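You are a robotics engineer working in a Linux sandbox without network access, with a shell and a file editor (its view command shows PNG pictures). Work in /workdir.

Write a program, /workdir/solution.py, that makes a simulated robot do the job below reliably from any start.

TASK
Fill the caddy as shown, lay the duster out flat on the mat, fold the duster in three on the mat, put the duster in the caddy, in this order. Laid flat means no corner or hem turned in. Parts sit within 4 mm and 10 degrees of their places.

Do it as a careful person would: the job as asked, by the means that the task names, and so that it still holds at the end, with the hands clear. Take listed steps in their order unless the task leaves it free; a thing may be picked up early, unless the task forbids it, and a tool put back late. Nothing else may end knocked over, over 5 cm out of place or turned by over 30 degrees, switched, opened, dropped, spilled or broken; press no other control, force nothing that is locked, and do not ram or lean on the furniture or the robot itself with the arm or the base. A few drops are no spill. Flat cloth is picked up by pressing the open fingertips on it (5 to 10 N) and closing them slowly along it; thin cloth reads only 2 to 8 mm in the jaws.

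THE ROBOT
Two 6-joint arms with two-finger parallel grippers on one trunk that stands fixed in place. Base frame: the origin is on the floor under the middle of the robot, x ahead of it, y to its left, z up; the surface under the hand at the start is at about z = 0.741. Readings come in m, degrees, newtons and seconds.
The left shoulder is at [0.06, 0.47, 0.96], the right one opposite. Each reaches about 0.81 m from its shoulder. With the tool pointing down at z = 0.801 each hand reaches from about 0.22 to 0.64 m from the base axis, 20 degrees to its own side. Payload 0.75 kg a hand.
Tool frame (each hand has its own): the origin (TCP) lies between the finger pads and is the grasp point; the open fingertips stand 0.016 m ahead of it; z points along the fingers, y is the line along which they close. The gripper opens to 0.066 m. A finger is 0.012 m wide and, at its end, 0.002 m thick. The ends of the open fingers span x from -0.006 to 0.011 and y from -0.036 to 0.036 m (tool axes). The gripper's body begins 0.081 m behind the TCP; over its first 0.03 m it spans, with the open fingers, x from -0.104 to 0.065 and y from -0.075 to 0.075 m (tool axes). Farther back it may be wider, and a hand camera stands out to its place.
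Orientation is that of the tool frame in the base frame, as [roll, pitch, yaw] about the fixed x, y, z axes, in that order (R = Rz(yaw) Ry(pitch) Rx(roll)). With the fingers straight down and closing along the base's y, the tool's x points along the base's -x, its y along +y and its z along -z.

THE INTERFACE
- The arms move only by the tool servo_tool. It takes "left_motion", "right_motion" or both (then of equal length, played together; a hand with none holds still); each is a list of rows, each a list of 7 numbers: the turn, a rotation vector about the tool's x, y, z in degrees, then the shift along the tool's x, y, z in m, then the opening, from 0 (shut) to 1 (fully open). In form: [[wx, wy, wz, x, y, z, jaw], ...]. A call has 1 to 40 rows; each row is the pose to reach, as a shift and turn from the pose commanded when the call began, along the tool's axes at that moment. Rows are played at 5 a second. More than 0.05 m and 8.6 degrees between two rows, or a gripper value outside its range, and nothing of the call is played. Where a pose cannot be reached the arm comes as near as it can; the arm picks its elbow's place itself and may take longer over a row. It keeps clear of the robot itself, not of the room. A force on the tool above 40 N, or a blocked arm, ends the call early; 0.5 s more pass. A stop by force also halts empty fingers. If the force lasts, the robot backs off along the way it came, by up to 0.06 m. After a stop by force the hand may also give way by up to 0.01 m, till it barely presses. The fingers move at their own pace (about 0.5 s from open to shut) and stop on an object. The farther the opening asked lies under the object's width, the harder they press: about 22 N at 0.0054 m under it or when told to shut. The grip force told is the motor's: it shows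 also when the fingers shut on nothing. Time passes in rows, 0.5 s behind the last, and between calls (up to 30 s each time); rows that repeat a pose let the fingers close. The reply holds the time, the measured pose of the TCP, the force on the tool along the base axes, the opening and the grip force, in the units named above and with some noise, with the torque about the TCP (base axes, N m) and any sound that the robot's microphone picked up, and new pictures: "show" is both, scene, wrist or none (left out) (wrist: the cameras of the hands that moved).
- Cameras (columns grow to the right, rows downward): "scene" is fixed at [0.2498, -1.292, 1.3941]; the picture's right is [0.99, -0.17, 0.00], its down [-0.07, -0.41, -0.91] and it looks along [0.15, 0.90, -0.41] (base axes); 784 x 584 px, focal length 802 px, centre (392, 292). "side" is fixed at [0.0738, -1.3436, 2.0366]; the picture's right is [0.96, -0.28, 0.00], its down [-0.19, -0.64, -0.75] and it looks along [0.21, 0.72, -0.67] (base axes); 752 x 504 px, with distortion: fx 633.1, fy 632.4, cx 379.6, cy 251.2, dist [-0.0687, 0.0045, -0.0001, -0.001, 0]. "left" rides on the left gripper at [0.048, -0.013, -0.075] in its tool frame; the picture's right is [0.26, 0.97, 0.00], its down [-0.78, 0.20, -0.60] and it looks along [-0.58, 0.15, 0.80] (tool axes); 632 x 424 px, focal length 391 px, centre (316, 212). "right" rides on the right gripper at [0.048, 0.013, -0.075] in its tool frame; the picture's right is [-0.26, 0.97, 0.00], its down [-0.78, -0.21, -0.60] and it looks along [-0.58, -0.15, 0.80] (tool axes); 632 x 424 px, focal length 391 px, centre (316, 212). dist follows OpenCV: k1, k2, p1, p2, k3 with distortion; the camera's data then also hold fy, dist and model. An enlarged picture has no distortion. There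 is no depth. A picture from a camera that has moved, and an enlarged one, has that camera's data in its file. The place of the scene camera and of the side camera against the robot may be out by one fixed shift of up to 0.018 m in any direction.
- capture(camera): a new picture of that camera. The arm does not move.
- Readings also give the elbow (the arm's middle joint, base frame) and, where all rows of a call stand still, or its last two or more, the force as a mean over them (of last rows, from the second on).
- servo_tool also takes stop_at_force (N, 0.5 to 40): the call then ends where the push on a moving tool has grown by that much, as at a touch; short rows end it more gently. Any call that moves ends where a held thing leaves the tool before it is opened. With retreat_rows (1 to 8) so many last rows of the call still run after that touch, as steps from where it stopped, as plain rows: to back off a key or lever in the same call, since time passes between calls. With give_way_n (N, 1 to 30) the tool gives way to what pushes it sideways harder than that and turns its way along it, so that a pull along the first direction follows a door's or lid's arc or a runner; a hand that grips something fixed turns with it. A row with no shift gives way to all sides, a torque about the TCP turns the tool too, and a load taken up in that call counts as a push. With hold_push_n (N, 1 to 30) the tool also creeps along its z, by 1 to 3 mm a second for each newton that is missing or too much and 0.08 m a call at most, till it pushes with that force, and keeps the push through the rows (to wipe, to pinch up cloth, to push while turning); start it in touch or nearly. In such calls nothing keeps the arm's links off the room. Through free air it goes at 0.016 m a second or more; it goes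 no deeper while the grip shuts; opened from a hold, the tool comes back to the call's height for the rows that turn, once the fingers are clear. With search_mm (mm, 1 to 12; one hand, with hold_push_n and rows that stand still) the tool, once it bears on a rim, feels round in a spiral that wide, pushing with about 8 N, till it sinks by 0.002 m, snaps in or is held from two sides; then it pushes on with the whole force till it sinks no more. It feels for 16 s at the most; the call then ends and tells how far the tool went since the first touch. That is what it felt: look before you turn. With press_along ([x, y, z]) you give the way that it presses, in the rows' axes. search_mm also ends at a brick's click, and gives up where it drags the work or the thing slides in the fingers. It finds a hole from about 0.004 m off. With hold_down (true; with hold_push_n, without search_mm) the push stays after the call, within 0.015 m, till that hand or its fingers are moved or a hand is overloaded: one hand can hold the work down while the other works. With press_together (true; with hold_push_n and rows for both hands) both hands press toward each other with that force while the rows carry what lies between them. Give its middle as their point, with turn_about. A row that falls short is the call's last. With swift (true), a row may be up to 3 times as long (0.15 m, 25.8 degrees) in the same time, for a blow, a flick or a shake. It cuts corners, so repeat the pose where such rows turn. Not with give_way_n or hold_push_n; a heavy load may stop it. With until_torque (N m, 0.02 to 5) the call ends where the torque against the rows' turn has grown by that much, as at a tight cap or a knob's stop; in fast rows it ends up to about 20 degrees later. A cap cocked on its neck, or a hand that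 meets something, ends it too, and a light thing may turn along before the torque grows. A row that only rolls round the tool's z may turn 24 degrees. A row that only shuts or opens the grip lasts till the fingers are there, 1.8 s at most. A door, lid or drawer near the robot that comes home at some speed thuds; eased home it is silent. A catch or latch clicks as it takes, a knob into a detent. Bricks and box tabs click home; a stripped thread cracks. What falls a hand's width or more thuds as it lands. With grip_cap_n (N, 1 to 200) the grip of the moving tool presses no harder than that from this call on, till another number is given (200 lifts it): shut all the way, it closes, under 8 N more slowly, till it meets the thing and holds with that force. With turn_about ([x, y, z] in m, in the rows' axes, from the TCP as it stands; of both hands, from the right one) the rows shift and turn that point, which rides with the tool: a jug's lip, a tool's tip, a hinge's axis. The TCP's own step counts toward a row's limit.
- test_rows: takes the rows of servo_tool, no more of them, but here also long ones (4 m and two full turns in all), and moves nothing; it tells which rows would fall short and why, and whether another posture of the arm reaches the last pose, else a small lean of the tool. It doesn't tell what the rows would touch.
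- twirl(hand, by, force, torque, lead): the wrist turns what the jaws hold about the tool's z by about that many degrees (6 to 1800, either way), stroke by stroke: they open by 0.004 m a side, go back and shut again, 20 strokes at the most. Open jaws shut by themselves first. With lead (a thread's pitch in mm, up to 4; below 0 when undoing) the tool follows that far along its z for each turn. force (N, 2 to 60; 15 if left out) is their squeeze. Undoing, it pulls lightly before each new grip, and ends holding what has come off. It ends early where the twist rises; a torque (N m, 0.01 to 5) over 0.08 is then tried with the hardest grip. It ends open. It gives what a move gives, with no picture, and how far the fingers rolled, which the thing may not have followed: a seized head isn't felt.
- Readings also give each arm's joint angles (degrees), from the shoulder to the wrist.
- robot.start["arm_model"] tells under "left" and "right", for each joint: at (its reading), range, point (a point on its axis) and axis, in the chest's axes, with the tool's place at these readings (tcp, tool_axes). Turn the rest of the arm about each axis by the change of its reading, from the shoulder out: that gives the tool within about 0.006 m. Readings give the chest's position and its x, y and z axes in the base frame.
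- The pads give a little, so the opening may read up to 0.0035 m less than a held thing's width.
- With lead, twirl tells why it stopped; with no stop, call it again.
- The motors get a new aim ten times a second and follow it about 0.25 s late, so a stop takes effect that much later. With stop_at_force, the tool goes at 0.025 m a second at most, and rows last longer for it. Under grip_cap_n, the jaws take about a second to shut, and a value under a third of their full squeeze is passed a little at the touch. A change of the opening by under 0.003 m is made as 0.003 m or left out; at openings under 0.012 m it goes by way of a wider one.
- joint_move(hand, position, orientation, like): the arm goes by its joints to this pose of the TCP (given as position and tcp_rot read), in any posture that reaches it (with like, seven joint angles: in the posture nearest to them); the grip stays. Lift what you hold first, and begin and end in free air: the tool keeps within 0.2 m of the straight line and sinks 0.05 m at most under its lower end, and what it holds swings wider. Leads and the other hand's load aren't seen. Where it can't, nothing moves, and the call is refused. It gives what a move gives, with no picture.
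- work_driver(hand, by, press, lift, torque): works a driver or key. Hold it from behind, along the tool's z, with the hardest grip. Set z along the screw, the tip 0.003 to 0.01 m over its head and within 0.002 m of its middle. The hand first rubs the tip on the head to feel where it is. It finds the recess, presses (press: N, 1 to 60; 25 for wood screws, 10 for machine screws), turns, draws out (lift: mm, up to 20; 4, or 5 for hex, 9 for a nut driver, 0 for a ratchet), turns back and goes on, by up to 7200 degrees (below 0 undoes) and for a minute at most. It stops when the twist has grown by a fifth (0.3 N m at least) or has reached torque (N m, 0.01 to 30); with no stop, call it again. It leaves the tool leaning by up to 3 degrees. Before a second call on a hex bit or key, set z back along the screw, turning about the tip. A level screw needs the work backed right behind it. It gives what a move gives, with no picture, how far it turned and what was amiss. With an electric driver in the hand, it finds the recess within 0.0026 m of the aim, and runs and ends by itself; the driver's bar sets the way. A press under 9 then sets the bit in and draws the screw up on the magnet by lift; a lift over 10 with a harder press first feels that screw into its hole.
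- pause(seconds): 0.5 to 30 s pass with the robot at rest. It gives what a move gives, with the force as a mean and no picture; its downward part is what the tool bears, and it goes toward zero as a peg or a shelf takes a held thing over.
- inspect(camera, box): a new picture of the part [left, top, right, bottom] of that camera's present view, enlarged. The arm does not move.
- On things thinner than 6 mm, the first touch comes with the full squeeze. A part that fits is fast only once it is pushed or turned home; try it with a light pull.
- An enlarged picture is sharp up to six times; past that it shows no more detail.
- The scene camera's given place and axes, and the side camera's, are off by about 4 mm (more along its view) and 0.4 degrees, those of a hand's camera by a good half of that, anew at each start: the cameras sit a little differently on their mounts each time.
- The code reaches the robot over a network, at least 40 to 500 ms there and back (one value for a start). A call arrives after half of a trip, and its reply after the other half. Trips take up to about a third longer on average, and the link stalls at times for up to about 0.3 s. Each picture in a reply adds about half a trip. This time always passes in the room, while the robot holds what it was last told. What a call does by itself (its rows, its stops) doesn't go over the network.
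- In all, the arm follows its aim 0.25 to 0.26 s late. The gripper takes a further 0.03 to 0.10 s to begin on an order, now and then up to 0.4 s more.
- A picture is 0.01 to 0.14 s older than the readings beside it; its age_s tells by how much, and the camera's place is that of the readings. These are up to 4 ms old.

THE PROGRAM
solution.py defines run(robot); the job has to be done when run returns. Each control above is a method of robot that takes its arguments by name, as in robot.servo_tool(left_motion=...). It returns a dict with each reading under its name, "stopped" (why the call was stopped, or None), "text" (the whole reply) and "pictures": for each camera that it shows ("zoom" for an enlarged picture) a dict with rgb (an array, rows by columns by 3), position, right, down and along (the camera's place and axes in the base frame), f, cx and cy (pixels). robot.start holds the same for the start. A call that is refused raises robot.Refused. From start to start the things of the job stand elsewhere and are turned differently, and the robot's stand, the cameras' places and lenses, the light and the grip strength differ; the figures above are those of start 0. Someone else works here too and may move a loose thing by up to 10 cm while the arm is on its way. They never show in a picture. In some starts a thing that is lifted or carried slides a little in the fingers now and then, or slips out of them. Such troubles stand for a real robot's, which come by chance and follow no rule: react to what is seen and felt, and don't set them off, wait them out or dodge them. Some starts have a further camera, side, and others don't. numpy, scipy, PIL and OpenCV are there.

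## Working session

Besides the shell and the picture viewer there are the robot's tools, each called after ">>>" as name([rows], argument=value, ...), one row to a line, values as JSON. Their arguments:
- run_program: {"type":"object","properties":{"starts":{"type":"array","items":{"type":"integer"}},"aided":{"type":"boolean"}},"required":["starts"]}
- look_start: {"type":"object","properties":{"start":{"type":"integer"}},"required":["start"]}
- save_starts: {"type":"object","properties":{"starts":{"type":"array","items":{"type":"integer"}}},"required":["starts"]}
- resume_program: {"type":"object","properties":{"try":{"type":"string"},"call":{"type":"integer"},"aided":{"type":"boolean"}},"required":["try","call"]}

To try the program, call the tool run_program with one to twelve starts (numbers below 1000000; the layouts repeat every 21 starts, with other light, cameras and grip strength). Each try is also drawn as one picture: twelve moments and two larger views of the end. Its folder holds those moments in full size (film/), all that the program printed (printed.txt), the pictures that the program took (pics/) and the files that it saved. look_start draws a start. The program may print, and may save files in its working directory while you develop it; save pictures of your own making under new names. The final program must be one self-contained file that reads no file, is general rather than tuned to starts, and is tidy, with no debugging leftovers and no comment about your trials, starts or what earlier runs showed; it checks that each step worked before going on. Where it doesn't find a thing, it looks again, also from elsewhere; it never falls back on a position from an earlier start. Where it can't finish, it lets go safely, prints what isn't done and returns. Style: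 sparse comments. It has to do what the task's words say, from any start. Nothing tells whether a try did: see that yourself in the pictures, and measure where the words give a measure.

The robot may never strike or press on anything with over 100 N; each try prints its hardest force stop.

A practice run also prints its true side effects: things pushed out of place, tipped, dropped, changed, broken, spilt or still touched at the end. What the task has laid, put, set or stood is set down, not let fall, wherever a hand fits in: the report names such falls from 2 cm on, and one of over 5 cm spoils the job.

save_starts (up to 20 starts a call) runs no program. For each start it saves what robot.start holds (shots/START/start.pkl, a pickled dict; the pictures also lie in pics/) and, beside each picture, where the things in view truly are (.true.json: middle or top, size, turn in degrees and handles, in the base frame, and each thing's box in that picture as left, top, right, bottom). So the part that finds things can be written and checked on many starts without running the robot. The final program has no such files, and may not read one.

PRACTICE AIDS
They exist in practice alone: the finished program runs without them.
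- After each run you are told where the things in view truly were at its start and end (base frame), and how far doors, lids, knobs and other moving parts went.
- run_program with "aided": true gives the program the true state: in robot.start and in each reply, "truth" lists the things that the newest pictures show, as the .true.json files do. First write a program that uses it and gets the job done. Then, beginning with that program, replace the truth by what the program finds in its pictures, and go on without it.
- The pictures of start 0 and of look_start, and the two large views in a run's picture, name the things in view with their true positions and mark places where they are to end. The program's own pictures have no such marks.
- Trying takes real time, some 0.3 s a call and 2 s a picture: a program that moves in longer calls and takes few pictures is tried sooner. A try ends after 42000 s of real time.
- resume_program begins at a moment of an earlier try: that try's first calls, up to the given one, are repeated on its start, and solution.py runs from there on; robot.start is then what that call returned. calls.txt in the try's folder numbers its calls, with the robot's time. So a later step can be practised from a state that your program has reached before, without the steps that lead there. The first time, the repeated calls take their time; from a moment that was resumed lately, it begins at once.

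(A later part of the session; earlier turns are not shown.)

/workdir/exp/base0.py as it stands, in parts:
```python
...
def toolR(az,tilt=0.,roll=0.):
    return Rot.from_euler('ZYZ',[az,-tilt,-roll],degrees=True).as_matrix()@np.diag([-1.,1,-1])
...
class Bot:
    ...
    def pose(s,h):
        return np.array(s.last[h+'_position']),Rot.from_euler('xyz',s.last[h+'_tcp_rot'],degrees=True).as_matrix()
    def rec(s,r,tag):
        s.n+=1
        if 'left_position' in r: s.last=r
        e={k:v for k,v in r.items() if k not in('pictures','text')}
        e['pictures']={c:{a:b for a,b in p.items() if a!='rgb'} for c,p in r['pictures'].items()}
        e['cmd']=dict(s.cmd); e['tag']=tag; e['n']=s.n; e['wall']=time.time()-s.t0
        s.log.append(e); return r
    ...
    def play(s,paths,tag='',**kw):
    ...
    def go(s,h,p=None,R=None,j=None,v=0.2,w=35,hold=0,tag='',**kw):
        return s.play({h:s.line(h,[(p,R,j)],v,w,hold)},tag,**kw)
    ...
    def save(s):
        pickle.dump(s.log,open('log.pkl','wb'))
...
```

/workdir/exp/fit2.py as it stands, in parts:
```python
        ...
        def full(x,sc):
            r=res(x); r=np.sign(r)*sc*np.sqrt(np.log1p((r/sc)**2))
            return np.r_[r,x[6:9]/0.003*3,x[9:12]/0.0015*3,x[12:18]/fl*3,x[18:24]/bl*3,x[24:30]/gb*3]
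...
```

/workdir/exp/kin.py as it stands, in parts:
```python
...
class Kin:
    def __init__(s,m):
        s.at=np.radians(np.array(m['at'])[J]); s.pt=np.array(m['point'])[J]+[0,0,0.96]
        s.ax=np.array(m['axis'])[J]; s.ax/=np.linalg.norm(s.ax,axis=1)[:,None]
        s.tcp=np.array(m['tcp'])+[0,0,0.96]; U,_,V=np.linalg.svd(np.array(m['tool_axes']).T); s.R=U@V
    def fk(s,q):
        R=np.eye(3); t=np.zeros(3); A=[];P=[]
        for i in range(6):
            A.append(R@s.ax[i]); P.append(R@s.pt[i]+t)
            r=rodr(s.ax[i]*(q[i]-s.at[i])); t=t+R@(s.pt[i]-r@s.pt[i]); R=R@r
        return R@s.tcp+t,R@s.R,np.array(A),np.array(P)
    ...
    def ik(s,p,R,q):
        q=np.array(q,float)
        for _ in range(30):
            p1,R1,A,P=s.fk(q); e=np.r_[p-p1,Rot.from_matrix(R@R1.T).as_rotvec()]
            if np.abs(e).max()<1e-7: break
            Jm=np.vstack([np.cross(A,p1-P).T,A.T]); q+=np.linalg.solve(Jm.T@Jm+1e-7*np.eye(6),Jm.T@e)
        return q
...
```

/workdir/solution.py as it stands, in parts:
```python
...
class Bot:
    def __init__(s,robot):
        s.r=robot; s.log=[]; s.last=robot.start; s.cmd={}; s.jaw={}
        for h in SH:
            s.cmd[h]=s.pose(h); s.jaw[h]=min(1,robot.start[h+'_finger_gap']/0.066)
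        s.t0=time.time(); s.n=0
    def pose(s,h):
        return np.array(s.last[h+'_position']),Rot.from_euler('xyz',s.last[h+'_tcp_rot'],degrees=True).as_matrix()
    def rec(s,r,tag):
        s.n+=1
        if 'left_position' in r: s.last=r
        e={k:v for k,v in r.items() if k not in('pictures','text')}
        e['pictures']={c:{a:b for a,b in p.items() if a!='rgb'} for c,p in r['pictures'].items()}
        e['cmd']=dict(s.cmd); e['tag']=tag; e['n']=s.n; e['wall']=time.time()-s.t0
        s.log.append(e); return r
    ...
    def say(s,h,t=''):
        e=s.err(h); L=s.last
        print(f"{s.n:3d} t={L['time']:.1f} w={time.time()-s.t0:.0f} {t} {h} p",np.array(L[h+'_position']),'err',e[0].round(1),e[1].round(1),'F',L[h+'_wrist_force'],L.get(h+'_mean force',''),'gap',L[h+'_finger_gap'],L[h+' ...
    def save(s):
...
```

```bash
cd /workdir; cat > exp/e2.py <<'EOF'
def run(robot):
    b=Bot(robot); h='right'
    try:
        K=Kin(robot.start['arm_model'][h])
        b.go(h,[0.48,-0.28,0.85],toolR(20),hold=1)
        def qr():
            return K.ik(*b.pose(h),np.radians(np.array(b.last[h+'_joint angles'])[J]))
        q0=K.ik(*b.cmd[h],qr())
        seq=list(np.arange(0.25,2.1,0.25))+list(np.arange(1.75,-2.1,-0.25))+list(np.arange(-1.75,0.1,0.25))+[0,0,0]
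        for a in seq:
            qc=q0+np.radians(a*np.array([0.5,1,1,0.5,0.5,0.5]))
            p,R,_,_=K.fk(qc); b.play({h:[(p,R,1.0)]},'step')
            print(b.last['time'],a,np.degrees(qr()-q0).round(2),np.degrees(qr()-qc).round(2),b.last[h+'_wrist_force'])
        for k in range(4):
            b.rec(robot.pause(seconds=1),'pause'); print(b.last['time'],np.degrees(qr()-q0).round(2))
        print(time.time()-b.t0)
    finally:
        b.save()
EOF
cat exp/base0.py exp/kin.py exp/e2.py > solution.py
```

```text
(no output)
```

>>> run_program(starts=[1], aided=true)

```text
start 1: the program ran to its end; ended at 36 s after 40 calls; force stops 0; side effects: none; picture: runs/005_start1/film.png
truly, at the start (base frame, m): caddy middle [0.428, -0.366, 0.755], turned -91.0 degrees; beeswax tin middle [0.372, 0.317, 0.757], turned -152.0 degrees; cork rubbing block middle [0.358, 0.399, 0.758], turned 89.0 degrees; pale filler stick middle [0.317, 0.439, 0.765], turned 110.0 degrees; dark filler stick middle [0.273, 0.319, 0.765], turned -7.0 degrees; small oil bottle middle [0.281, 0.382, 0.781], turned -141.0 degrees; duster middle [0.534, 0.378, 0.752], its own corners [[0.413, 0.481, 0.741], [0.462, 0.261, 0.746], [0.633, 0.311, 0.742], [0.626, 0.48, 0.742]], 51% lying open; mat top [0.44, 0.015, 0.743], turned -90.0 degrees; caddy top [0.428, -0.398, 0.746], turned -91.0 degrees; leaflet middle [0.769, 0.22, 0.873], turned -90.0 degrees
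truly, at the end (base frame, m): caddy middle [0.428, -0.366, 0.755], turned -91.0 degrees; beeswax tin middle [0.372, 0.317, 0.757], turned -152.0 degrees; cork rubbing block middle [0.358, 0.399, 0.758], turned 89.0 degrees; dark filler stick middle [0.273, 0.319, 0.765], turned -7.0 degrees; small oil bottle middle [0.281, 0.382, 0.781], turned -141.0 degrees; duster middle [0.534, 0.378, 0.752], its own corners [[0.413, 0.481, 0.741], [0.462, 0.261, 0.746], [0.633, 0.311, 0.742], [0.626, 0.48, 0.742]], 51% lying open; mat top [0.44, 0.015, 0.743], turned -90.0 degrees; caddy top [0.428, -0.398, 0.746], turned -91.0 degrees; leaflet middle [0.732, -0.305, 0.873], turned -93.0 degrees; model slat middle [0.498, -0.5, 0.745], turned 0.0 degrees; crest rail middle [0.498, -0.556, 0.747], turned 0.0 degrees; forked post middle [0.33, -0.561, 0.75], turned 0.0 degrees; cherry plank middle [0.498, -0.61, 0.752], turned 0.0 degrees; dark plank middle [0.498, -0.653, 0.752], turned 0.0 degrees; leaflet middle [0.769, 0.22, 0.873], turned -90.0 degrees; cherry plank middle [0.498, -0.696, 0.752], turned 0.0 degrees
1  0.22  0.81  0.21 -0.26] [-6.3, -0.8, -2.4]
13.3 0.5 [ 0.21  1.22  0.83  1.03  0.48 -0.08] [-0.04  0.72  0.33  0.78  0.23 -0.33] [-1.0, 1.0, -2.4]
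14.0 0.25 [ 0.23  1.23  0.38  0.76  0.44 -0.03] [ 0.11  0.98  0.13  0.63  0.32 -0.15] [-4.6, -0.7, -3.7]
14.8 0.0 [-0.05  1.19  0.25  0.83  0.21 -0.35] [-0.05  1.19  0.25  0.83  0.21 -0.35] [4.7, 2.7, -3.3]
15.6 -0.25 [-0.07  1.16  0.11  0.57  0.1  -0.35] [ 0.05  1.41  0.36  0.7   0.22 -0.22] [2.3, 1.6, -5.7]
16.3 -0.5 [-0.13  1.09 -0.36  0.41  0.05 -0.43] [ 0.12  1.59  0.14  0.66  0.3  -0.18] [2.4, 2.0, -5.8]
17.1 -0.75 [-0.26  0.88 -0.55  0.26  0.05 -0.58] [ 0.12  1.63  0.2   0.63  0.43 -0.21] [0.3, 0.0, -6.1]
18.0 -1.0 [-0.41  0.45 -0.72  0.3  -0.25 -0.75] [ 0.09  1.45  0.28  0.8   0.25 -0.25] [-0.7, 1.0, -5.2]
18.7 -1.25 [-0.45  0.25 -0.85  0.05 -0.31 -0.68] [ 0.17  1.5   0.4   0.67  0.32 -0.05] [1.1, 0.2, -6.2]
19.5 -1.5 [-0.69  0.08 -1.19  0.02 -0.3  -1.  ] [ 0.06  1.58  0.31  0.77  0.45 -0.25] [1.8, 1.1, -5.5]
20.3 -1.75 [-0.93 -0.32 -1.31 -0.02 -0.47 -1.22] [-0.05  1.43  0.44  0.86  0.4  -0.35] [-0.1, 1.0, -4.6]
21.0 -2.0 [-1.08 -0.47 -2.05 -0.06 -0.58 -1.45] [-0.08  1.53 -0.05  0.94  0.42 -0.45] [8.3, 4.9, -3.1]
21.8 -1.75 [-1.07 -0.57 -2.01 -0.19 -0.71 -1.38] [-0.19  1.18 -0.26  0.68  0.16 -0.5 ] [5.1, 1.9, -3.7]
22.6 -1.5 [-1.06 -0.61 -1.75 -0.07 -0.73 -1.33] [-0.31  0.89 -0.25  0.68  0.02 -0.58] [11.3, 3.9, -0.9]
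23.3 -1.25 [-0.91 -0.66 -1.61  0.17 -0.55 -1.29] [-0.28  0.59 -0.36  0.79  0.08 -0.67] [5.4, 2.9, -1.8]
24.2 -1.0 [-0.85 -0.66 -1.12  0.31 -0.54 -1.2 ] [-0.35  0.34 -0.12  0.81 -0.04 -0.7 ] [8.4, 3.1, 0.2]
24.9 -0.75 [-0.57 -0.64 -1.04  0.32 -0.34 -1.03] [-0.2   0.11 -0.29  0.69  0.04 -0.66] [5.3, 1.5, -0.2]
25.7 -0.5 [-0.48 -0.63 -0.64  0.56 -0.37 -0.75] [-0.23 -0.13 -0.14  0.81 -0.12 -0.5 ] [4.2, 0.9, 0.3]
26.5 -0.25 [-0.27 -0.64 -0.45  0.47 -0.14 -0.5 ] [-0.15 -0.39 -0.2   0.6  -0.01 -0.37] [-3.4, -2.5, 1.5]
27.2 0.0 [-0.05 -0.55 -0.39  0.48 -0.09 -0.28] [-0.05 -0.55 -0.39  0.48 -0.09 -0.28] [1.5, 0.3, 2.9]
28.0 0 [-0.03 -0.5  -0.4   0.49 -0.03 -0.26] [-0.03 -0.5  -0.4   0.49 -0.03 -0.26] [1.6, -0.6, 3.1]
28.7 0 [-0.   -0.49 -0.33  0.49 -0.11 -0.24] [-0.   -0.49 -0.33  0.49 -0.11 -0.24] [0.7, 0.2, 3.9]
29.5 0 [-0.01 -0.45 -0.36  0.5  -0.03 -0.25] [-0.01 -0.45 -0.36  0.5  -0.03 -0.25] [1.1, -0.5, 3.1]
31.1 [ 0.03 -0.45 -0.28  0.5  -0.1  -0.21]
32.6 [ 0.04 -0.41 -0.28  0.51 -0.04 -0.3 ]
34.2 [ 0.01 -0.38 -0.28  0.52  0.03 -0.33]
35.7 [ 0.02 -0.39 -0.21  0.52 -0.04 -0.32]
73.8486876487732
```

```bash
cd /workdir; cat runs/005_start1/printed.txt | head -24
```

```text
3.2 0.25 [ 0.   -0.44  0.4   0.79 -0.01 -0.38] [-0.12 -0.69  0.15  0.67 -0.14 -0.5 ] [1.2, 0.1, 4.2]
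3.9 0.5 [ 0.08 -0.22  0.53  0.82 -0.07 -0.32] [-0.17 -0.72  0.03  0.57 -0.32 -0.57] [1.5, 0.1, 4.2]
4.8 0.75 [ 0.14 -0.04  0.97  1.22 -0.11 -0.25] [-0.23 -0.79  0.22  0.85 -0.49 -0.62] [1.2, -0.1, 3.3]
5.5 1.0 [ 0.39  0.07  1.23  1.15 -0.08  0.04] [-0.11 -0.93  0.23  0.65 -0.58 -0.46] [1.5, -1.0, 3.6]
6.4 1.25 [ 0.38  0.44  1.43  1.56  0.02 -0.07] [-0.25 -0.81  0.18  0.94 -0.6  -0.69] [0.5, -0.1, 2.1]
7.2 1.5 [0.69 0.77 1.4  1.31 0.44 0.47] [-0.06 -0.73 -0.1   0.56 -0.31 -0.28] [1.3, 0.0, 1.6]
7.9 1.75 [0.74 1.04 1.67 1.6  0.37 0.48] [-0.13 -0.71 -0.08  0.72 -0.5  -0.39] [1.1, 0.4, 3.1]
8.7 2.0 [0.92 1.26 1.93 1.68 0.59 0.62] [-0.08 -0.74 -0.07  0.68 -0.41 -0.38] [2.0, -0.9, 2.0]
9.5 1.75 [0.94 1.23 2.08 1.71 0.67 0.63] [ 0.06 -0.52  0.33  0.83 -0.2  -0.25] [-3.5, -0.5, 2.3]
10.2 1.5 [0.93 1.26 2.02 1.59 0.71 0.67] [ 0.18 -0.24  0.52  0.84 -0.04 -0.08] [-3.5, -0.7, 1.2]
11.0 1.25 [0.81 1.25 1.91 1.43 0.44 0.63] [ 0.19 -0.    0.66  0.8  -0.18  0.  ] [-0.8, 1.0, -0.6]
11.8 1.0 [0.58 1.22 1.37 1.24 0.43 0.58] [ 0.08  0.22  0.37  0.74 -0.07  0.08] [-6.5, -2.5, -3.3]
12.5 0.75 [0.48 1.26 0.97 1.19 0.59 0.11] [ 0.1   0.51  0.22  0.81  0.21 -0.26] [-6.3, -0.8, -2.4]
13.3 0.5 [ 0.21  1.22  0.83  1.03  0.48 -0.08] [-0.04  0.72  0.33  0.78  0.23 -0.33] [-1.0, 1.0, -2.4]
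14.0 0.25 [ 0.23  1.23  0.38  0.76  0.44 -0.03] [ 0.11  0.98  0.13  0.63  0.32 -0.15] [-4.6, -0.7, -3.7]
14.8 0.0 [-0.05  1.19  0.25  0.83  0.21 -0.35] [-0.05  1.19  0.25  0.83  0.21 -0.35] [4.7, 2.7, -3.3]
15.6 -0.25 [-0.07  1.16  0.11  0.57  0.1  -0.35] [ 0.05  1.41  0.36  0.7   0.22 -0.22] [2.3, 1.6, -5.7]
16.3 -0.5 [-0.13  1.09 -0.36  0.41  0.05 -0.43] [ 0.12  1.59  0.14  0.66  0.3  -0.18] [2.4, 2.0, -5.8]
17.1 -0.75 [-0.26  0.88 -0.55  0.26  0.05 -0.58] [ 0.12  1.63  0.2   0.63  0.43 -0.21] [0.3, 0.0, -6.1]
18.0 -1.0 [-0.41  0.45 -0.72  0.3  -0.25 -0.75] [ 0.09  1.45  0.28  0.8   0.25 -0.25] [-0.7, 1.0, -5.2]
18.7 -1.25 [-0.45  0.25 -0.85  0.05 -0.31 -0.68] [ 0.17  1.5   0.4   0.67  0.32 -0.05] [1.1, 0.2, -6.2]
19.5 -1.5 [-0.69  0.08 -1.19  0.02 -0.3  -1.  ] [ 0.06  1.58  0.31  0.77  0.45 -0.25] [1.8, 1.1, -5.5]
20.3 -1.75 [-0.93 -0.32 -1.31 -0.02 -0.47 -1.22] [-0.05  1.43  0.44  0.86  0.4  -0.35] [-0.1, 1.0, -4.6]
21.0 -2.0 [-1.08 -0.47 -2.05 -0.06 -0.58 -1.45] [-0.08  1.53 -0.05  0.94  0.42 -0.45] [8.3, 4.9, -3.1]
```

```bash
cd /workdir; cat > src/a_core.py <<'EOF'
"""Fill the care kit caddy, then spread, fold and stow the duster."""
import cv2
import numpy as np
from scipy import ndimage
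from scipy.optimize import least_squares
from scipy.spatial.transform import Rotation

BENCH = 0.740
MAT_TOP = BENCH + 0.003
MAT_HALF = np.array([0.18, 0.245])
OPENING = 0.066
TIP = 0.016
WRIST = 0.200
REACH = 0.590
UP = np.array([0.0, 0.0, 1.0])
JOINTS = [0, 1, 3, 4, 5, 6]
# Per joint: how far it trails its aim going up and down its range, and its give per N m.
TRAIL_UP = np.radians([0.12, 0.65, 0.25, 0.12, 0.25, 0.15])
TRAIL_DOWN = np.radians([0.12, 1.10, 0.40, 0.12, 0.25, 0.15])
GIVE = np.radians([0.47, 0.47, 0.25, 1.2, 0.75, 1.5])


class Failed(Exception):
    """A step could not be done."""


def unit(v):
    v = np.asarray(v, float)
    return v / (np.linalg.norm(v, axis=-1, keepdims=True) + 1e-12)


def norm(v):
    return float(np.linalg.norm(v))


def turn(vector):
    return cv2.Rodrigues(np.asarray(vector, float))[0]


def turn_of(matrix):
    return Rotation.from_matrix(matrix).as_rotvec()


def heading(degrees):
    return np.array([np.cos(np.radians(degrees)), np.sin(np.radians(degrees))])


def bearing(v):
    return float(np.degrees(np.arctan2(v[1], v[0])))


def wrap(degrees, period=360.0):
    return (degrees + period / 2) % period - period / 2


def at(xy, z):
    return np.array([xy[0], xy[1], z], float)


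def planar(degrees):
    c, s = heading(degrees)
    return np.array([[c, -s], [s, c]])


def tool(facing, lean=0.0):
    """Fingers down and leaning toward `facing`; they close across it, the camera looks along it."""
    return Rotation.from_euler("ZY", [facing, -lean], degrees=True).as_matrix() @ np.diag([-1.0, 1.0, -1.0])


class Arm:
    """One arm: its readings, what it was told, and the corrections that give its true pose."""

    def __init__(self, name, start):
        model = start["arm_model"][name]
        chest = np.array(start["chest position"])
        self.name = name
        self.side = 1.0 if name == "left" else -1.0
        self.zero = np.radians(model["at"])[JOINTS]
        self.limits = np.radians(model["range"])[JOINTS]
        self.points = np.array(model["point"])[JOINTS] + chest
        self.axes = unit(np.array(model["axis"])[JOINTS])
        self.home = np.array(model["tcp"]) + chest, Rotation.from_matrix(np.array(model["tool_axes"]).T).as_matrix()
        self.shoulder = self.points[1]
        self.offset = np.zeros(6)
        self.mount = np.zeros(6)
        self.read(start)
        self.jaw = 1.0
        self.resync()
        picture = start["pictures"][name]
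        p, R = self.reading
        self.eye = R.T @ (picture["position"] - p), R.T @ axes_of(picture)

    def chain(self, q):
        R, t = np.eye(3), np.zeros(3)
        axes, points = [], []
        for axis, point, angle in zip(self.axes, self.points, q - self.zero):
            axes.append(R @ axis)
            points.append(R @ point + t)
            step = turn(axis * angle)
            t = t + R @ (point - step @ point)
            R = R @ step
        return R @ self.home[0] + t, R @ self.home[1], np.array(axes), np.array(points)

    def forward(self, q):
        return self.chain(q)[:2]

    def jacobian(self, q):
        p, _, axes, points = self.chain(q)
        return np.vstack([np.cross(axes, p - points).T, axes.T])

    def inverse(self, p, R, q):
        q = np.array(q, float)
        for _ in range(40):
            p1, R1, axes, points = self.chain(q)
            error = np.r_[p - p1, turn_of(R @ R1.T)]
            if np.abs(error).max() < 2e-6:
                break
            J = np.vstack([np.cross(axes, p1 - points).T, axes.T])
            step = np.linalg.solve(J.T @ J + 1e-6 * np.eye(6), J.T @ error)
            q += step * min(1.0, 0.4 / np.abs(step).max())
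            q[2] = max(q[2], np.radians(18))
        return q

    def read(self, reply):
        get = lambda key: np.array(reply[f"{self.name}_{key}"], float)
        self.reading = get("position"), Rotation.from_euler("xyz", get("tcp_rot"), degrees=True).as_matrix()
        self.q = self.inverse(*self.reading, np.radians(get("joint angles"))[JOINTS])
        self.gap = float(get("finger_gap"))
        self.squeeze = float(get("gripper_force"))
        self.force = np.array(reply.get(f"{self.name}_mean force", get("wrist_force")), float)

    def resync(self):
        """Take the present pose as the commanded one, as the robot does after a stop."""
        self.told = self.reading
        self.aim_q = self.q.copy()
        self.trail = np.zeros(6)

    @property
    def pose(self):
        return self.forward(self.q + self.offset)

    @property
    def aim(self):
        return self.forward(self.aim_q + self.offset)

    def facing(self, xy):
        return bearing(np.asarray(xy)[:2] - self.shoulder[:2])

    def reaches(self, p, R):
        return norm(p - WRIST * R[:, 2] - self.shoulder) <= REACH

    def lean_for(self, points, facing, least=0.0, most=42.0):
        """The smallest lean with which all the points are in reach, or None."""
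        for lean in np.arange(least, most + 0.1, 1.0):
            if all(self.reaches(np.asarray(p), tool(facing, lean)) for p in points):
                return float(lean)
        return None

    def path(self, *stops, speed=0.18, spin=33.0, rows=None, rest=0):
        """Rows (place, axes, jaw) from the present aim through the stops; None keeps a value."""
        p0, R0 = self.aim
        jaw0, out = self.jaw, []
        for stop in stops:
            p, R, jaw = (tuple(stop) + (None, None))[:3]
            p = p0 if p is None else np.asarray(p, float)
            R = R0 if R is None else R
            jaw = jaw0 if jaw is None else jaw
            swing = self.swing(p0, R0, p, R)
            n = rows or int(np.ceil(max(1, 5 * norm(p - p0) / speed, 5 * swing[0] / spin)))
            for t in np.arange(1, n + 1) / n:
                out.append((p0 + (p - p0) * t, swing[1](t), jaw0 + (jaw - jaw0) * t))
            p0, R0, jaw0 = p, R, jaw
        return out + out[-1:] * rest

    def swing(self, p0, R0, p1, R1):
        """Angle and course of a turn that keeps the wrist's roll off its end stops."""
        f0, f1 = (bearing([R[1, 1], -R[0, 1]]) for R in (R0, R1))
        a0, a1 = self.facing(p0), self.facing(p1)
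        yaw = np.radians(wrap(f1 - a1) - wrap(f0 - a0) + wrap(a1 - a0))
        rest = turn_of(R0.T @ turn(-yaw * UP) @ R1)
        return np.degrees(np.hypot(yaw, norm(rest))), lambda t: turn(t * yaw * UP) @ R0 @ turn(t * rest)

    def commands(self, path, push=None):
        """Joint aims and commanded poses for a path of true poses, with friction made up for."""
        aim, trail, out = self.aim_q, self.trail, []
        for i, (p, R, jaw) in enumerate(path):
            q = self.inverse(p, R, aim + self.offset) - self.offset
            trail = np.clip(trail + 3.0 * (q - aim), -TRAIL_DOWN, TRAIL_UP)
            aim, told = q, q + trail
            if push is not None:
                force = np.broadcast_to(push, (len(path), 3))[i]
                told = told + GIVE * (self.jacobian(q)[:3].T @ force)
            told[2] = max(told[2], np.radians(16))
            out.append((self.forward(told), jaw, aim, trail))
        return out


def axes_of(picture):
    return np.array([picture["right"], picture["down"], picture["along"]], float).T


class View:
    """A picture with the corrected place of its camera."""

    def __init__(self, picture, arm=None, shift=None):
        self.rgb = np.asarray(picture["rgb"])
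        self.f = np.array([picture["f"], picture.get("fy", picture["f"])], float)
        self.centre = np.array([picture["cx"], picture["cy"]], float) - 0.5
        if picture.get("dist") is not None:
            K = np.array([[self.f[0], 0, self.centre[0]], [0, self.f[1], self.centre[1]], [0, 0, 1]])
            self.rgb = cv2.undistort(self.rgb, K, np.array(picture["dist"], float))
        self.given = np.array(picture["position"], float), axes_of(picture)
        self.c, self.C = self.given
        self.arm = arm.name if arm else None
        if arm:
            self.q, self.gap = arm.q.copy(), arm.gap
            self.read = arm.forward(self.q)
            self.correct(arm, arm.offset, arm.mount)
        elif shift is not None:
            self.move(shift)

    def correct(self, arm, offset, mount):
        p, R = self.tool = arm.forward(self.q + offset)
        swing = R @ self.read[1].T
        self.C = swing @ self.given[1] @ turn(mount[:3])
        self.c = p + swing @ (self.given[0] - self.read[0] + self.given[1] @ mount[3:])

    def move(self, shift):
        self.C, self.c = self.given[1] @ turn(shift[:3]), self.given[0] + shift[3:]

    def project(self, points):
        local = (np.asarray(points, float) - self.c) @ self.C
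        return local[..., :2] / np.maximum(local[..., 2:], 1e-4) * self.f + self.centre

    def rays(self, pixels):
        flat = (np.asarray(pixels, float) - self.centre) / self.f
        return np.concatenate([flat, np.ones(flat.shape[:-1] + (1,))], -1) @ self.C.T

    def onto(self, pixels, z):
        rays = self.rays(pixels)
        return self.c + rays * ((z - self.c[2]) / np.minimum(rays[..., 2:], -1e-3))

    def inside(self, pixels, margin=0):
        h, w = self.rgb.shape[:2]
        u, v = pixels[..., 0], pixels[..., 1]
        return (u >= margin) & (u <= w - 1 - margin) & (v >= margin) & (v <= h - 1 - margin)

    def sample(self, image, points, outside=0):
        """The image's values at a grid of points in the room."""
        uv = np.clip(self.project(points), -1e4, 1e4).astype(np.float32)
        return cv2.remap(image, uv[..., 0], uv[..., 1], cv2.INTER_LINEAR, borderValue=outside)


class Rig:
    """The robot, moved and seen in true coordinates."""

    def __init__(self, robot):
        self.robot = robot
        self.left, self.right = self.arms = [Arm(name, robot.start) for name in ("left", "right")]
        self.fixed = {name: np.zeros(6) for name in ("scene", "side") if name in robot.start["pictures"]}
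        self.stopped = None

    def take(self, reply):
        for arm in self.arms:
            arm.read(reply)
        self.stopped = reply["stopped"]
        self.text = reply["text"]
        return reply

    def look(self, arm, box=None):
        if box is None:
            return View(self.robot.capture(camera=arm.name)["pictures"][arm.name], arm)
        return View(self.robot.inspect(camera=arm.name, box=[int(v) for v in box])["pictures"]["zoom"], arm)

    def look_fixed(self, name, box=None):
        if box is None:
            return View(self.robot.capture(camera=name)["pictures"][name], shift=self.fixed[name])
        picture = self.robot.inspect(camera=name, box=[int(v) for v in box])["pictures"]["zoom"]
        return View(picture, shift=self.fixed[name])

    def play(self, paths, push=None, **options):
        """Play {arm: rows}; returns False if the robot stopped early."""
        n = max(len(path) for path in paths.values())
        plans = {arm: arm.commands(path + path[-1:] * (n - len(path)), push) for arm, path in paths.items()}
        plans = self.subdivide(plans)
        for first in range(0, len(next(iter(plans.values()))), 40):
            motions = {}
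            for arm, plan in plans.items():
                p0, R0 = arm.told
                motions[arm.name + "_motion"] = [
                    np.r_[np.degrees(turn_of(R0.T @ R)), R0.T @ (p - p0), np.clip(jaw, 0, 1)].tolist()
                    for (p, R), jaw, _, _ in plan[first:first + 40]]
            self.take(self.robot.servo_tool(**motions, **options))
            for arm, plan in plans.items():
                if self.stopped:
                    arm.resync()
                else:
                    arm.told, arm.jaw, arm.aim_q, arm.trail = plan[first:first + 40][-1]
            if self.stopped:
                return False
        return True

    @staticmethod
    def subdivide(plans):
        """Split the rows that are too long for the robot."""
        out = {arm: [] for arm in plans}
        last = {arm: arm.told for arm in plans}
        for step in zip(*plans.values()):
            moves = [(row[0][0] - last[arm][0], turn_of(last[arm][1].T @ row[0][1])) for arm, row in zip(plans, step)]
            n = int(np.ceil(max(max(norm(d) / 0.048, np.degrees(norm(w)) / 8.3, 1) for d, w in moves)))
            for arm, row, (d, w) in zip(plans, step, moves):
                p, R = last[arm]
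                out[arm] += [((p + d * k / n, R @ turn(w * k / n)),) + row[1:] for k in range(1, n + 1)]
                last[arm] = row[0]
        return out

    def move(self, arm, *stops, speed=0.18, spin=33.0, rows=None, rest=0, **options):
        return self.play({arm: arm.path(*stops, speed=speed, spin=spin, rows=rows, rest=rest)}, **options)

    def settle(self, *arms, within=0.0015, tries=3):
        """Nudge the joints till the tools are where they were aimed."""
        for _ in range(tries):
            off = [arm for arm in arms if norm(arm.pose[0] - arm.aim[0]) > within]
            if not off:
                return
            motions = {}
            for arm in off:
                error = arm.aim_q - arm.q
                told = arm.inverse(*arm.told, arm.q)
                slack = np.where(error > 0, TRAIL_UP, -TRAIL_DOWN) - (told - arm.q)
                slack = np.where((slack * error > 0) & (np.abs(error) > np.radians(0.1)), 0.8 * slack, 0)
                told = told + error + slack
                told[2] = max(told[2], np.radians(16))
                p, R = arm.forward(told)
                p0, R0 = arm.told
                n = int(np.ceil(max(norm(p - p0) / 0.04, np.degrees(norm(turn_of(R0.T @ R))) / 8, 1)))
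                row = np.r_[np.degrees(turn_of(R0.T @ R)), R0.T @ (p - p0)] / n
                motions[arm.name + "_motion"] = [row.tolist() + [float(arm.jaw)]]
                arm.told = p0 + (p - p0) / n, R0 @ turn(np.radians(row[:3]))
                arm.trail = np.clip(told - arm.aim_q, -TRAIL_DOWN, TRAIL_UP)
            self.take(self.robot.servo_tool(**motions))
            if self.stopped:
                for arm in off:
                    arm.resync()
                return


EOF
cat > src/b_bench.py <<'EOF'
def blurred(rgb, sigma=1.0):
    return cv2.GaussianBlur(rgb.astype(np.float32), (0, 0), sigma)


def tidy(mask, close=0, open_=0):
    mask = mask.astype(np.uint8)
    for size, how in ((close, cv2.MORPH_CLOSE), (open_, cv2.MORPH_OPEN)):
        if size:
            mask = cv2.morphologyEx(mask, how, cv2.getStructuringElement(cv2.MORPH_ELLIPSE, (size, size)))
    return mask > 0


def largest(mask):
    labels, count = ndimage.label(mask)
    return labels == 1 + np.bincount(labels.ravel())[1:].argmax() if count else mask


def is_green(image):
    r, g, b = np.moveaxis(image, -1, 0)
    return (g - r > 0.05 * (g + r + 10)) & (g > 0.92 * b) & (g > 30)


def grid(centre, half, step, z):
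    """Points of a level grid; rows run along x, columns along y."""
    xs, ys = (centre[i] + np.arange(-half[i], half[i] + step / 2, step) for i in (0, 1))
    x, y = np.meshgrid(xs, ys, indexing="ij")
    return np.stack([x, y, np.full_like(x, z)], -1)


def rough_mat(views):
    """Where a rectangle of the mat's size covers most green: x, y, yaw."""
    step = 0.005
    points = grid((0.5, 0.0), (0.45, 0.7), step, MAT_TOP)
    votes = np.zeros(points.shape[:2], np.float32)
    for view in views:
        image = blurred(view.rgb, 2.0)
        green = is_green(image)
        pale = ~green & (image.min(-1) > 75)
        votes += view.sample(green.astype(np.float32) - pale, points)
    best = None
    for yaw in range(-20, 21, 4):
        local = grid((0, 0), (0.33, 0.33), step, 0)[..., :2] @ planar(yaw)
        kernel = (np.abs(local) <= MAT_HALF).all(-1).astype(np.float32)
        score = cv2.filter2D(votes, -1, kernel / kernel.sum(), borderType=cv2.BORDER_CONSTANT)
        index = np.unravel_index(score.argmax(), score.shape)
        if best is None or score[index] > best[0]:
            best = score[index], np.r_[points[index][:2], yaw]
    return best[1] if best[0] > 0.3 else None


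def mat_border(view):
    """Pixels where the mat meets the bare bench, and pixels just outside them."""
    image = blurred(view.rgb)
    green = tidy(is_green(blurred(view.rgb, 1.5)), 5, 5)
    labels, count = ndimage.label(green)
    sizes = np.bincount(labels.ravel())
    green &= sizes[labels] > 0.3 * sizes[1:].max(initial=0)
    outlines = cv2.findContours(green.astype(np.uint8), cv2.RETR_EXTERNAL, cv2.CHAIN_APPROX_NONE)[0]
    if not outlines:
        return np.zeros((0, 2)), np.zeros((0, 2))
    pixels = np.vstack([outline[::5, 0] for outline in outlines])
    pixels = pixels[view.inside(pixels, 8)]
    dv, du = np.gradient(blurred(green, 4.0))
    normals = -unit(np.c_[du[pixels[:, 1], pixels[:, 0]], dv[pixels[:, 1], pixels[:, 0]]])
    steps = np.arange(-6, 6.1, 0.25)
    line = pixels[:, None] + normals[:, None] * steps[:, None]
    profile = np.stack([ndimage.map_coordinates(image[..., k], [line[..., 1], line[..., 0]], order=1) for k in range(3)], -1)
    inner, outer = profile[:, :8].mean(1), profile[:, -8:].mean(1)
    bare = (outer[:, 0] > 1.3 * inner[:, 0]) & (outer[:, 2] > 0.62 * outer[:, 0]) & (outer[:, 1] > 0.8 * outer[:, 0])
    peak = np.gradient(profile[..., 0], axis=1)[:, 6:-6].argmax(1) + 6
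    edge = pixels + normals * steps[peak, None]
    return edge[bare], (edge + 3 * normals)[bare]


class Survey:
    """Fits the mat's place, the joints' offsets and the cameras' mounts to the mat's border."""

    def __init__(self, rig, mat):
        self.rig, self.mat, self.sights = rig, np.array(mat, float), []

    def add(self, view, source):
        edge, outer = mat_border(view)
        if len(edge) >= 15:
            self.sights.append((view, source, edge, outer))

    def sides(self, view, edge, outer):
        local = lambda pixels: (view.onto(pixels, MAT_TOP)[:, :2] - self.mat[:2]) @ planar(self.mat[2])
        here = local(edge)
        outward = local(outer) - here
        beyond = np.abs(here) - MAT_HALF
        cost = np.abs(beyond) + np.maximum(beyond[:, ::-1], 0) + 0.1 * (unit(outward) * np.sign(here) < 0.5)
        axis = cost.argmin(1)
        rows = np.arange(len(axis))
        keep = cost[rows, axis] < 0.08
        return axis[keep], np.sign(here[rows, axis])[keep], edge[keep]

    def solve(self, scales=(15.0, 4.0, 1.0)):
        rig = self.rig
        names = list(rig.fixed)
        start = np.r_[self.mat[:2], np.radians(self.mat[2]),
                      np.ravel([np.r_[arm.offset, arm.mount] for arm in rig.arms]),
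                      np.ravel([rig.fixed[name] for name in names]), np.zeros(6 * len(self.sights))]
        spread = np.r_[1, 1, 1, np.tile(np.r_[np.radians([1.5, 1.5, 1.5, 3, 1.5, 2.5]), [0.003] * 3, [0.0015] * 3], 2),
                       np.tile([0.006] * 3 + [0.012] * 3, len(names))]
        first = len(spread)
        spread = np.r_[spread, np.full(6 * len(self.sights), np.radians(0.1))]
        prior = np.r_[start[:3], np.zeros(len(start) - 3)]

        def columns(i):
            source = self.sights[i][1]
            if source in names:
                return np.r_[0:3, 27 + 6 * names.index(source) + np.arange(6)]
            return np.r_[0:3, 3 + 12 * rig.arms.index(source) + np.arange(12), first + 6 * i + np.arange(6)]

        def misses(i, x, match=None):
            view, source = self.sights[i][:2]
            if source in names:
                view.move(x[3:])
            else:
                view.correct(source, x[3:9] + x[15:], x[9:15])
            if match is None:
                return None
            axis, sign, edge = match
            points = view.onto(edge, MAT_TOP)
            local = (points[:, :2] - x[:2]) @ planar(np.degrees(x[2]))
            return (local[np.arange(len(axis)), axis] * sign - MAT_HALF[axis]) * 390 / np.linalg.norm(points - view.c, axis=1)

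        x = start
        for scale in np.repeat(scales, 4):
            H, g = np.diag(spread ** -2.0), (x - prior) / spread ** 2
            self.mat = np.r_[x[:2], np.degrees(x[2])]
            self.misfit = []
            for i, (view, _, edge, outer) in enumerate(self.sights):
                own = columns(i)
                misses(i, x[own])
                match = self.sides(view, edge, outer)
                r = misses(i, x[own], match)
                J = np.stack([misses(i, x[own] + 1e-5 * e, match) - r for e in np.eye(len(own))], 1) / 1e-5
                weight = 0.1 / scale ** 2 / (1 + (r / scale) ** 2)
                H[np.ix_(own, own)] += J.T @ (J * weight[:, None])
                g[own] += J.T @ (r * weight)
                self.misfit.append(np.median(np.abs(r)) if len(r) else np.inf)
            x = x - np.linalg.solve(H, g)
        self.mat = np.r_[x[:2], np.degrees(x[2])]
        for k, arm in enumerate(rig.arms):
            arm.offset, arm.mount = x[3 + 12 * k:9 + 12 * k], x[9 + 12 * k:15 + 12 * k]
        for k, name in enumerate(names):
            rig.fixed[name] = x[27 + 6 * k:33 + 6 * k]


def eye_pose(arm, eye, facing, lean, bank=0.0):
    """The tool's pose that puts the hand's camera at `eye`."""
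    R = tool(facing, lean) @ turn([np.radians(bank), 0, 0])
    return np.asarray(eye, float) - R @ arm.eye[0], R


def survey_bench(rig):
    pictures = rig.robot.start["pictures"]
    fixed = [View(pictures[name]) for name in rig.fixed]
    mat = rough_mat(fixed + [View(pictures[arm.name], arm) for arm in rig.arms])
    if mat is None:
        raise Failed("the mat was not found")
    survey = Survey(rig, mat)
    for view, name in zip(fixed, rig.fixed):
        survey.add(view, name)
    for arm in rig.arms:
        survey.add(View(pictures[arm.name], arm), arm)
    # Camera's place from the mat's near edge and from its middle line, height, facing, lean.
    stations = [(0.04, 0.19, 0.40, 0, -18), (0.20, 0.33, 0.33, -65, -14), (0.00, 0.16, 0.24, -45, 2),
                (0.13, 0.15, 0.20, 75, -5), (0.12, 0.30, 0.20, -5, 8), (-0.01, 0.34, 0.30, -30, -10)]
    for dx, dy, height, facing, lean in stations:
        paths = {}
        for arm in rig.arms:
            eye = np.array([mat[0] - MAT_HALF[0] + dx, mat[1] + arm.side * dy, BENCH + height + 0.04])
            p, R = eye_pose(arm, eye, arm.side * facing, lean)
            while not arm.reaches(p, R):
                p[:2] += 0.01 * unit(arm.shoulder[:2] - p[:2])
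            paths[arm] = arm.path((p, R), rest=1)
        rig.play(paths)
        for arm in rig.arms:
            survey.add(rig.look(arm), arm)
    survey.solve()
    return survey


EOF
cat > exp/harness.py <<'EOF'
import pickle, time, os, sys, traceback
np.set_printoptions(precision=4, suppress=True, linewidth=170)
class Tap:
    def __init__(s, robot):
        s._r=robot; s.start=robot.start; s.Refused=robot.Refused; s.log=[]; s.t0=time.time(); s.last=robot.start; s.truth=robot.start.get('truth',[]); s.time=robot.start.get('time',0)
        s.log.append(('start',{},s.strip(robot.start)))
    def strip(s,r):
        e={k:v for k,v in r.items() if k!='pictures'}
        e['pictures']={c:{a:b for a,b in p.items() if a!='rgb'} for c,p in r.get('pictures',{}).items()}; e['wall']=time.time()-s.t0
        return e
    def __getattr__(s,name):
        f=getattr(s._r,name)
        def call(**kw):
            r=f(**kw); s.log.append((name,kw,s.strip(r))); s.truth=r.get('truth',s.truth)
            if 'time' in r: s.last=r; s.time=r['time']
            if r.get('stopped'): print(f'  [call {len(s.log)-1} stopped: {r["stopped"]}]')
            return r
        return call
    @property
    def n(s): return len(s.log)-1
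TAP=None
def truth(name,key=None):
    for t in TAP.truth:
        if t['name']==name and (key is None or key in t): return t
def say(*a):
    print(f'[{TAP.n} t={TAP.time:.0f} w={time.time()-TAP.t0:.0f}]',*a,flush=True)
def show(arm,t=''):
    p,R=arm.pose; a,A=arm.aim
    say(t,arm.name,'p',p,'err',((p-a)*1e3).round(1),np.degrees(turn_of(R@A.T)).round(1),'F',arm.force.round(1),'gap',arm.gap,arm.squeeze)
def dump(obj,name):
    import io
    class P(pickle.Pickler):
        def persistent_id(s,o):
            if o is TAP: return 'robot'
            if isinstance(o,type) and o.__module__==__name__: return 'cls:'+o.__name__
            return None
        def reducer_override(s,o):
            if type(o).__module__==__name__ and not isinstance(o,type) and hasattr(o,'__dict__') and not callable(o):
                return (object.__new__,(type(o),),o.__dict__)
            return NotImplemented
    with open(f'ck_{name}_{TAP.n}.pkl','wb') as f: P(f).dump(obj)
    say('checkpoint',name)
def load(path):
    class U(pickle.Unpickler):
        def persistent_load(s,pid): return TAP if pid=='robot' else globals()[pid[4:]]
    return U(open(path,'rb')).load()
def run(robot):
    global TAP
    TAP=Tap(robot)
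    try: main(TAP)
    except Exception: traceback.print_exc(file=sys.stdout)
    finally:
        say('end'); pickle.dump(TAP.log,open('log.pkl','wb'))
EOF
cat > exp/e3.py <<'EOF'
def duster():
    d=truth('duster')
    if d: say('duster',d['own_corners'],d['lies_open'],d['top_z'])
    return d
def main(robot):
    print(os.getcwd(), os.path.exists('/workdir/exp/e3.py'))
    rig=Rig(robot); sv=survey_bench(rig); L,Rr=rig.arms
    say('mat',sv.mat,truth('mat'),np.round(sv.misfit,2))
    for a in rig.arms: say(np.degrees(a.offset).round(2),np.degrees(a.mount[:3]).round(2),a.mount[3:]*1e3)
    say(rig.fixed)
    dump((rig,sv),'survey')
    rig.look_fixed('scene'); d=duster()
    C=np.array(d['own_corners']); k=np.argmin(C[:,0]+C[:,1]); c=C[k]
    g=c[:2]+0.035*unit(C.mean(0)[:2]-c[:2])
    f=-45; lean=L.lean_for([at(g,0.76)],f); R=tool(f,lean); say(g,lean)
    rig.play({L:L.path((at(g,0.85),R,0.6)),Rr:Rr.path(([0.3,-0.4,1.0],tool(0)))})
    rig.move(L,(at(g,0.775),),speed=0.08); show(L); rig.settle(L); show(L); rig.look(L)
    tip=at(g,0.742)-TIP*R[:,2]
    rig.move(L,(tip,),speed=0.04); show(L)
    for F in(3,7):
        rig.move(L,(tip,),rows=2,push=-F*UP); show(L,f'push{F}')
    rig.look(L); rig.look_fixed('scene'); duster()
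    rig.move(L,(None,None,0),rows=10,rest=2,push=-7*UP); show(L,'closed'); rig.look(L); duster()
    rig.move(L,(tip+0.04*UP,),speed=0.05); show(L,'lifted'); rig.look(L); rig.look_fixed('scene'); duster()
    dump((rig,sv),'lifted')
    goal=sv.mat[:2]+[-0.12,-0.02]; lean=L.lean_for([at(goal,0.8)],f)
    rig.move(L,(at(goal,0.79),tool(f,lean)),speed=0.08); show(L,'dragged'); rig.look(L); rig.look_fixed('scene'); duster()
    rig.move(L,(at(goal,0.765),),speed=0.08); rig.move(L,(None,None,0.6),rest=2); rig.move(L,(at(goal+[-0.05,0.1],0.9),)); rig.look_fixed('scene'); duster()
    robot.pause(seconds=2); rig.look_fixed('scene'); duster()
EOF
cat src/a_core.py src/b_bench.py exp/harness.py exp/e3.py > solution.py
cat > /tmp/t.py <<'EOF'
exec(open('src/a_core.py').read()+open('src/b_bench.py').read())
import pickle,json,time
for i in range(40):
    S=pickle.load(open(f'shots/{i}/start.pkl','rb'))
    class R: start=S
    rig=Rig(R); t=time.time()
    m=rough_mat([View(S['pictures'][n]) for n in rig.fixed]+[View(S['pictures'][a.name],a) for a in rig.arms])
    m1=rough_mat([View(S['pictures']['scene'])]+[View(S['pictures'][a.name],a) for a in rig.arms])
    T=[t for t in json.load(open(f'shots/{i}/pics/000_side.true.json'))['things'] if t['name']=='mat'][0]['top']
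    print(i,((m[:2]-T[:2])*1e3).round(),m[2],((m1[:2]-T[:2])*1e3).round(),m1[2],round(time.time()-t,2), [len(mat_border(View(S['pictures'][n]))[0]) for n in ('scene','side','left','right')])
EOF
python3 /tmp/t.py
```

```text
0 [ 5. 10.] 0.0 [0. 0.] -4.0 0.27 [57, 48, 59, 135]
1 [10. 15.] 0.0 [ 5. 15.] 0.0 0.25 [75, 21, 33, 90]Traceback (most recent call last):
  File "/tmp/t.py", line 10, in <module>
    print(i,((m[:2]-T[:2])*1e3).round(),m[2],((m1[:2]-T[:2])*1e3).round(),m1[2],round(time.time()-t,2), [len(mat_border(View(S['pictures'][n]))[0]) for n in ('scene','side','left','right')])
              ~^^^^
TypeError: 'NoneType' object is not subscriptable
```

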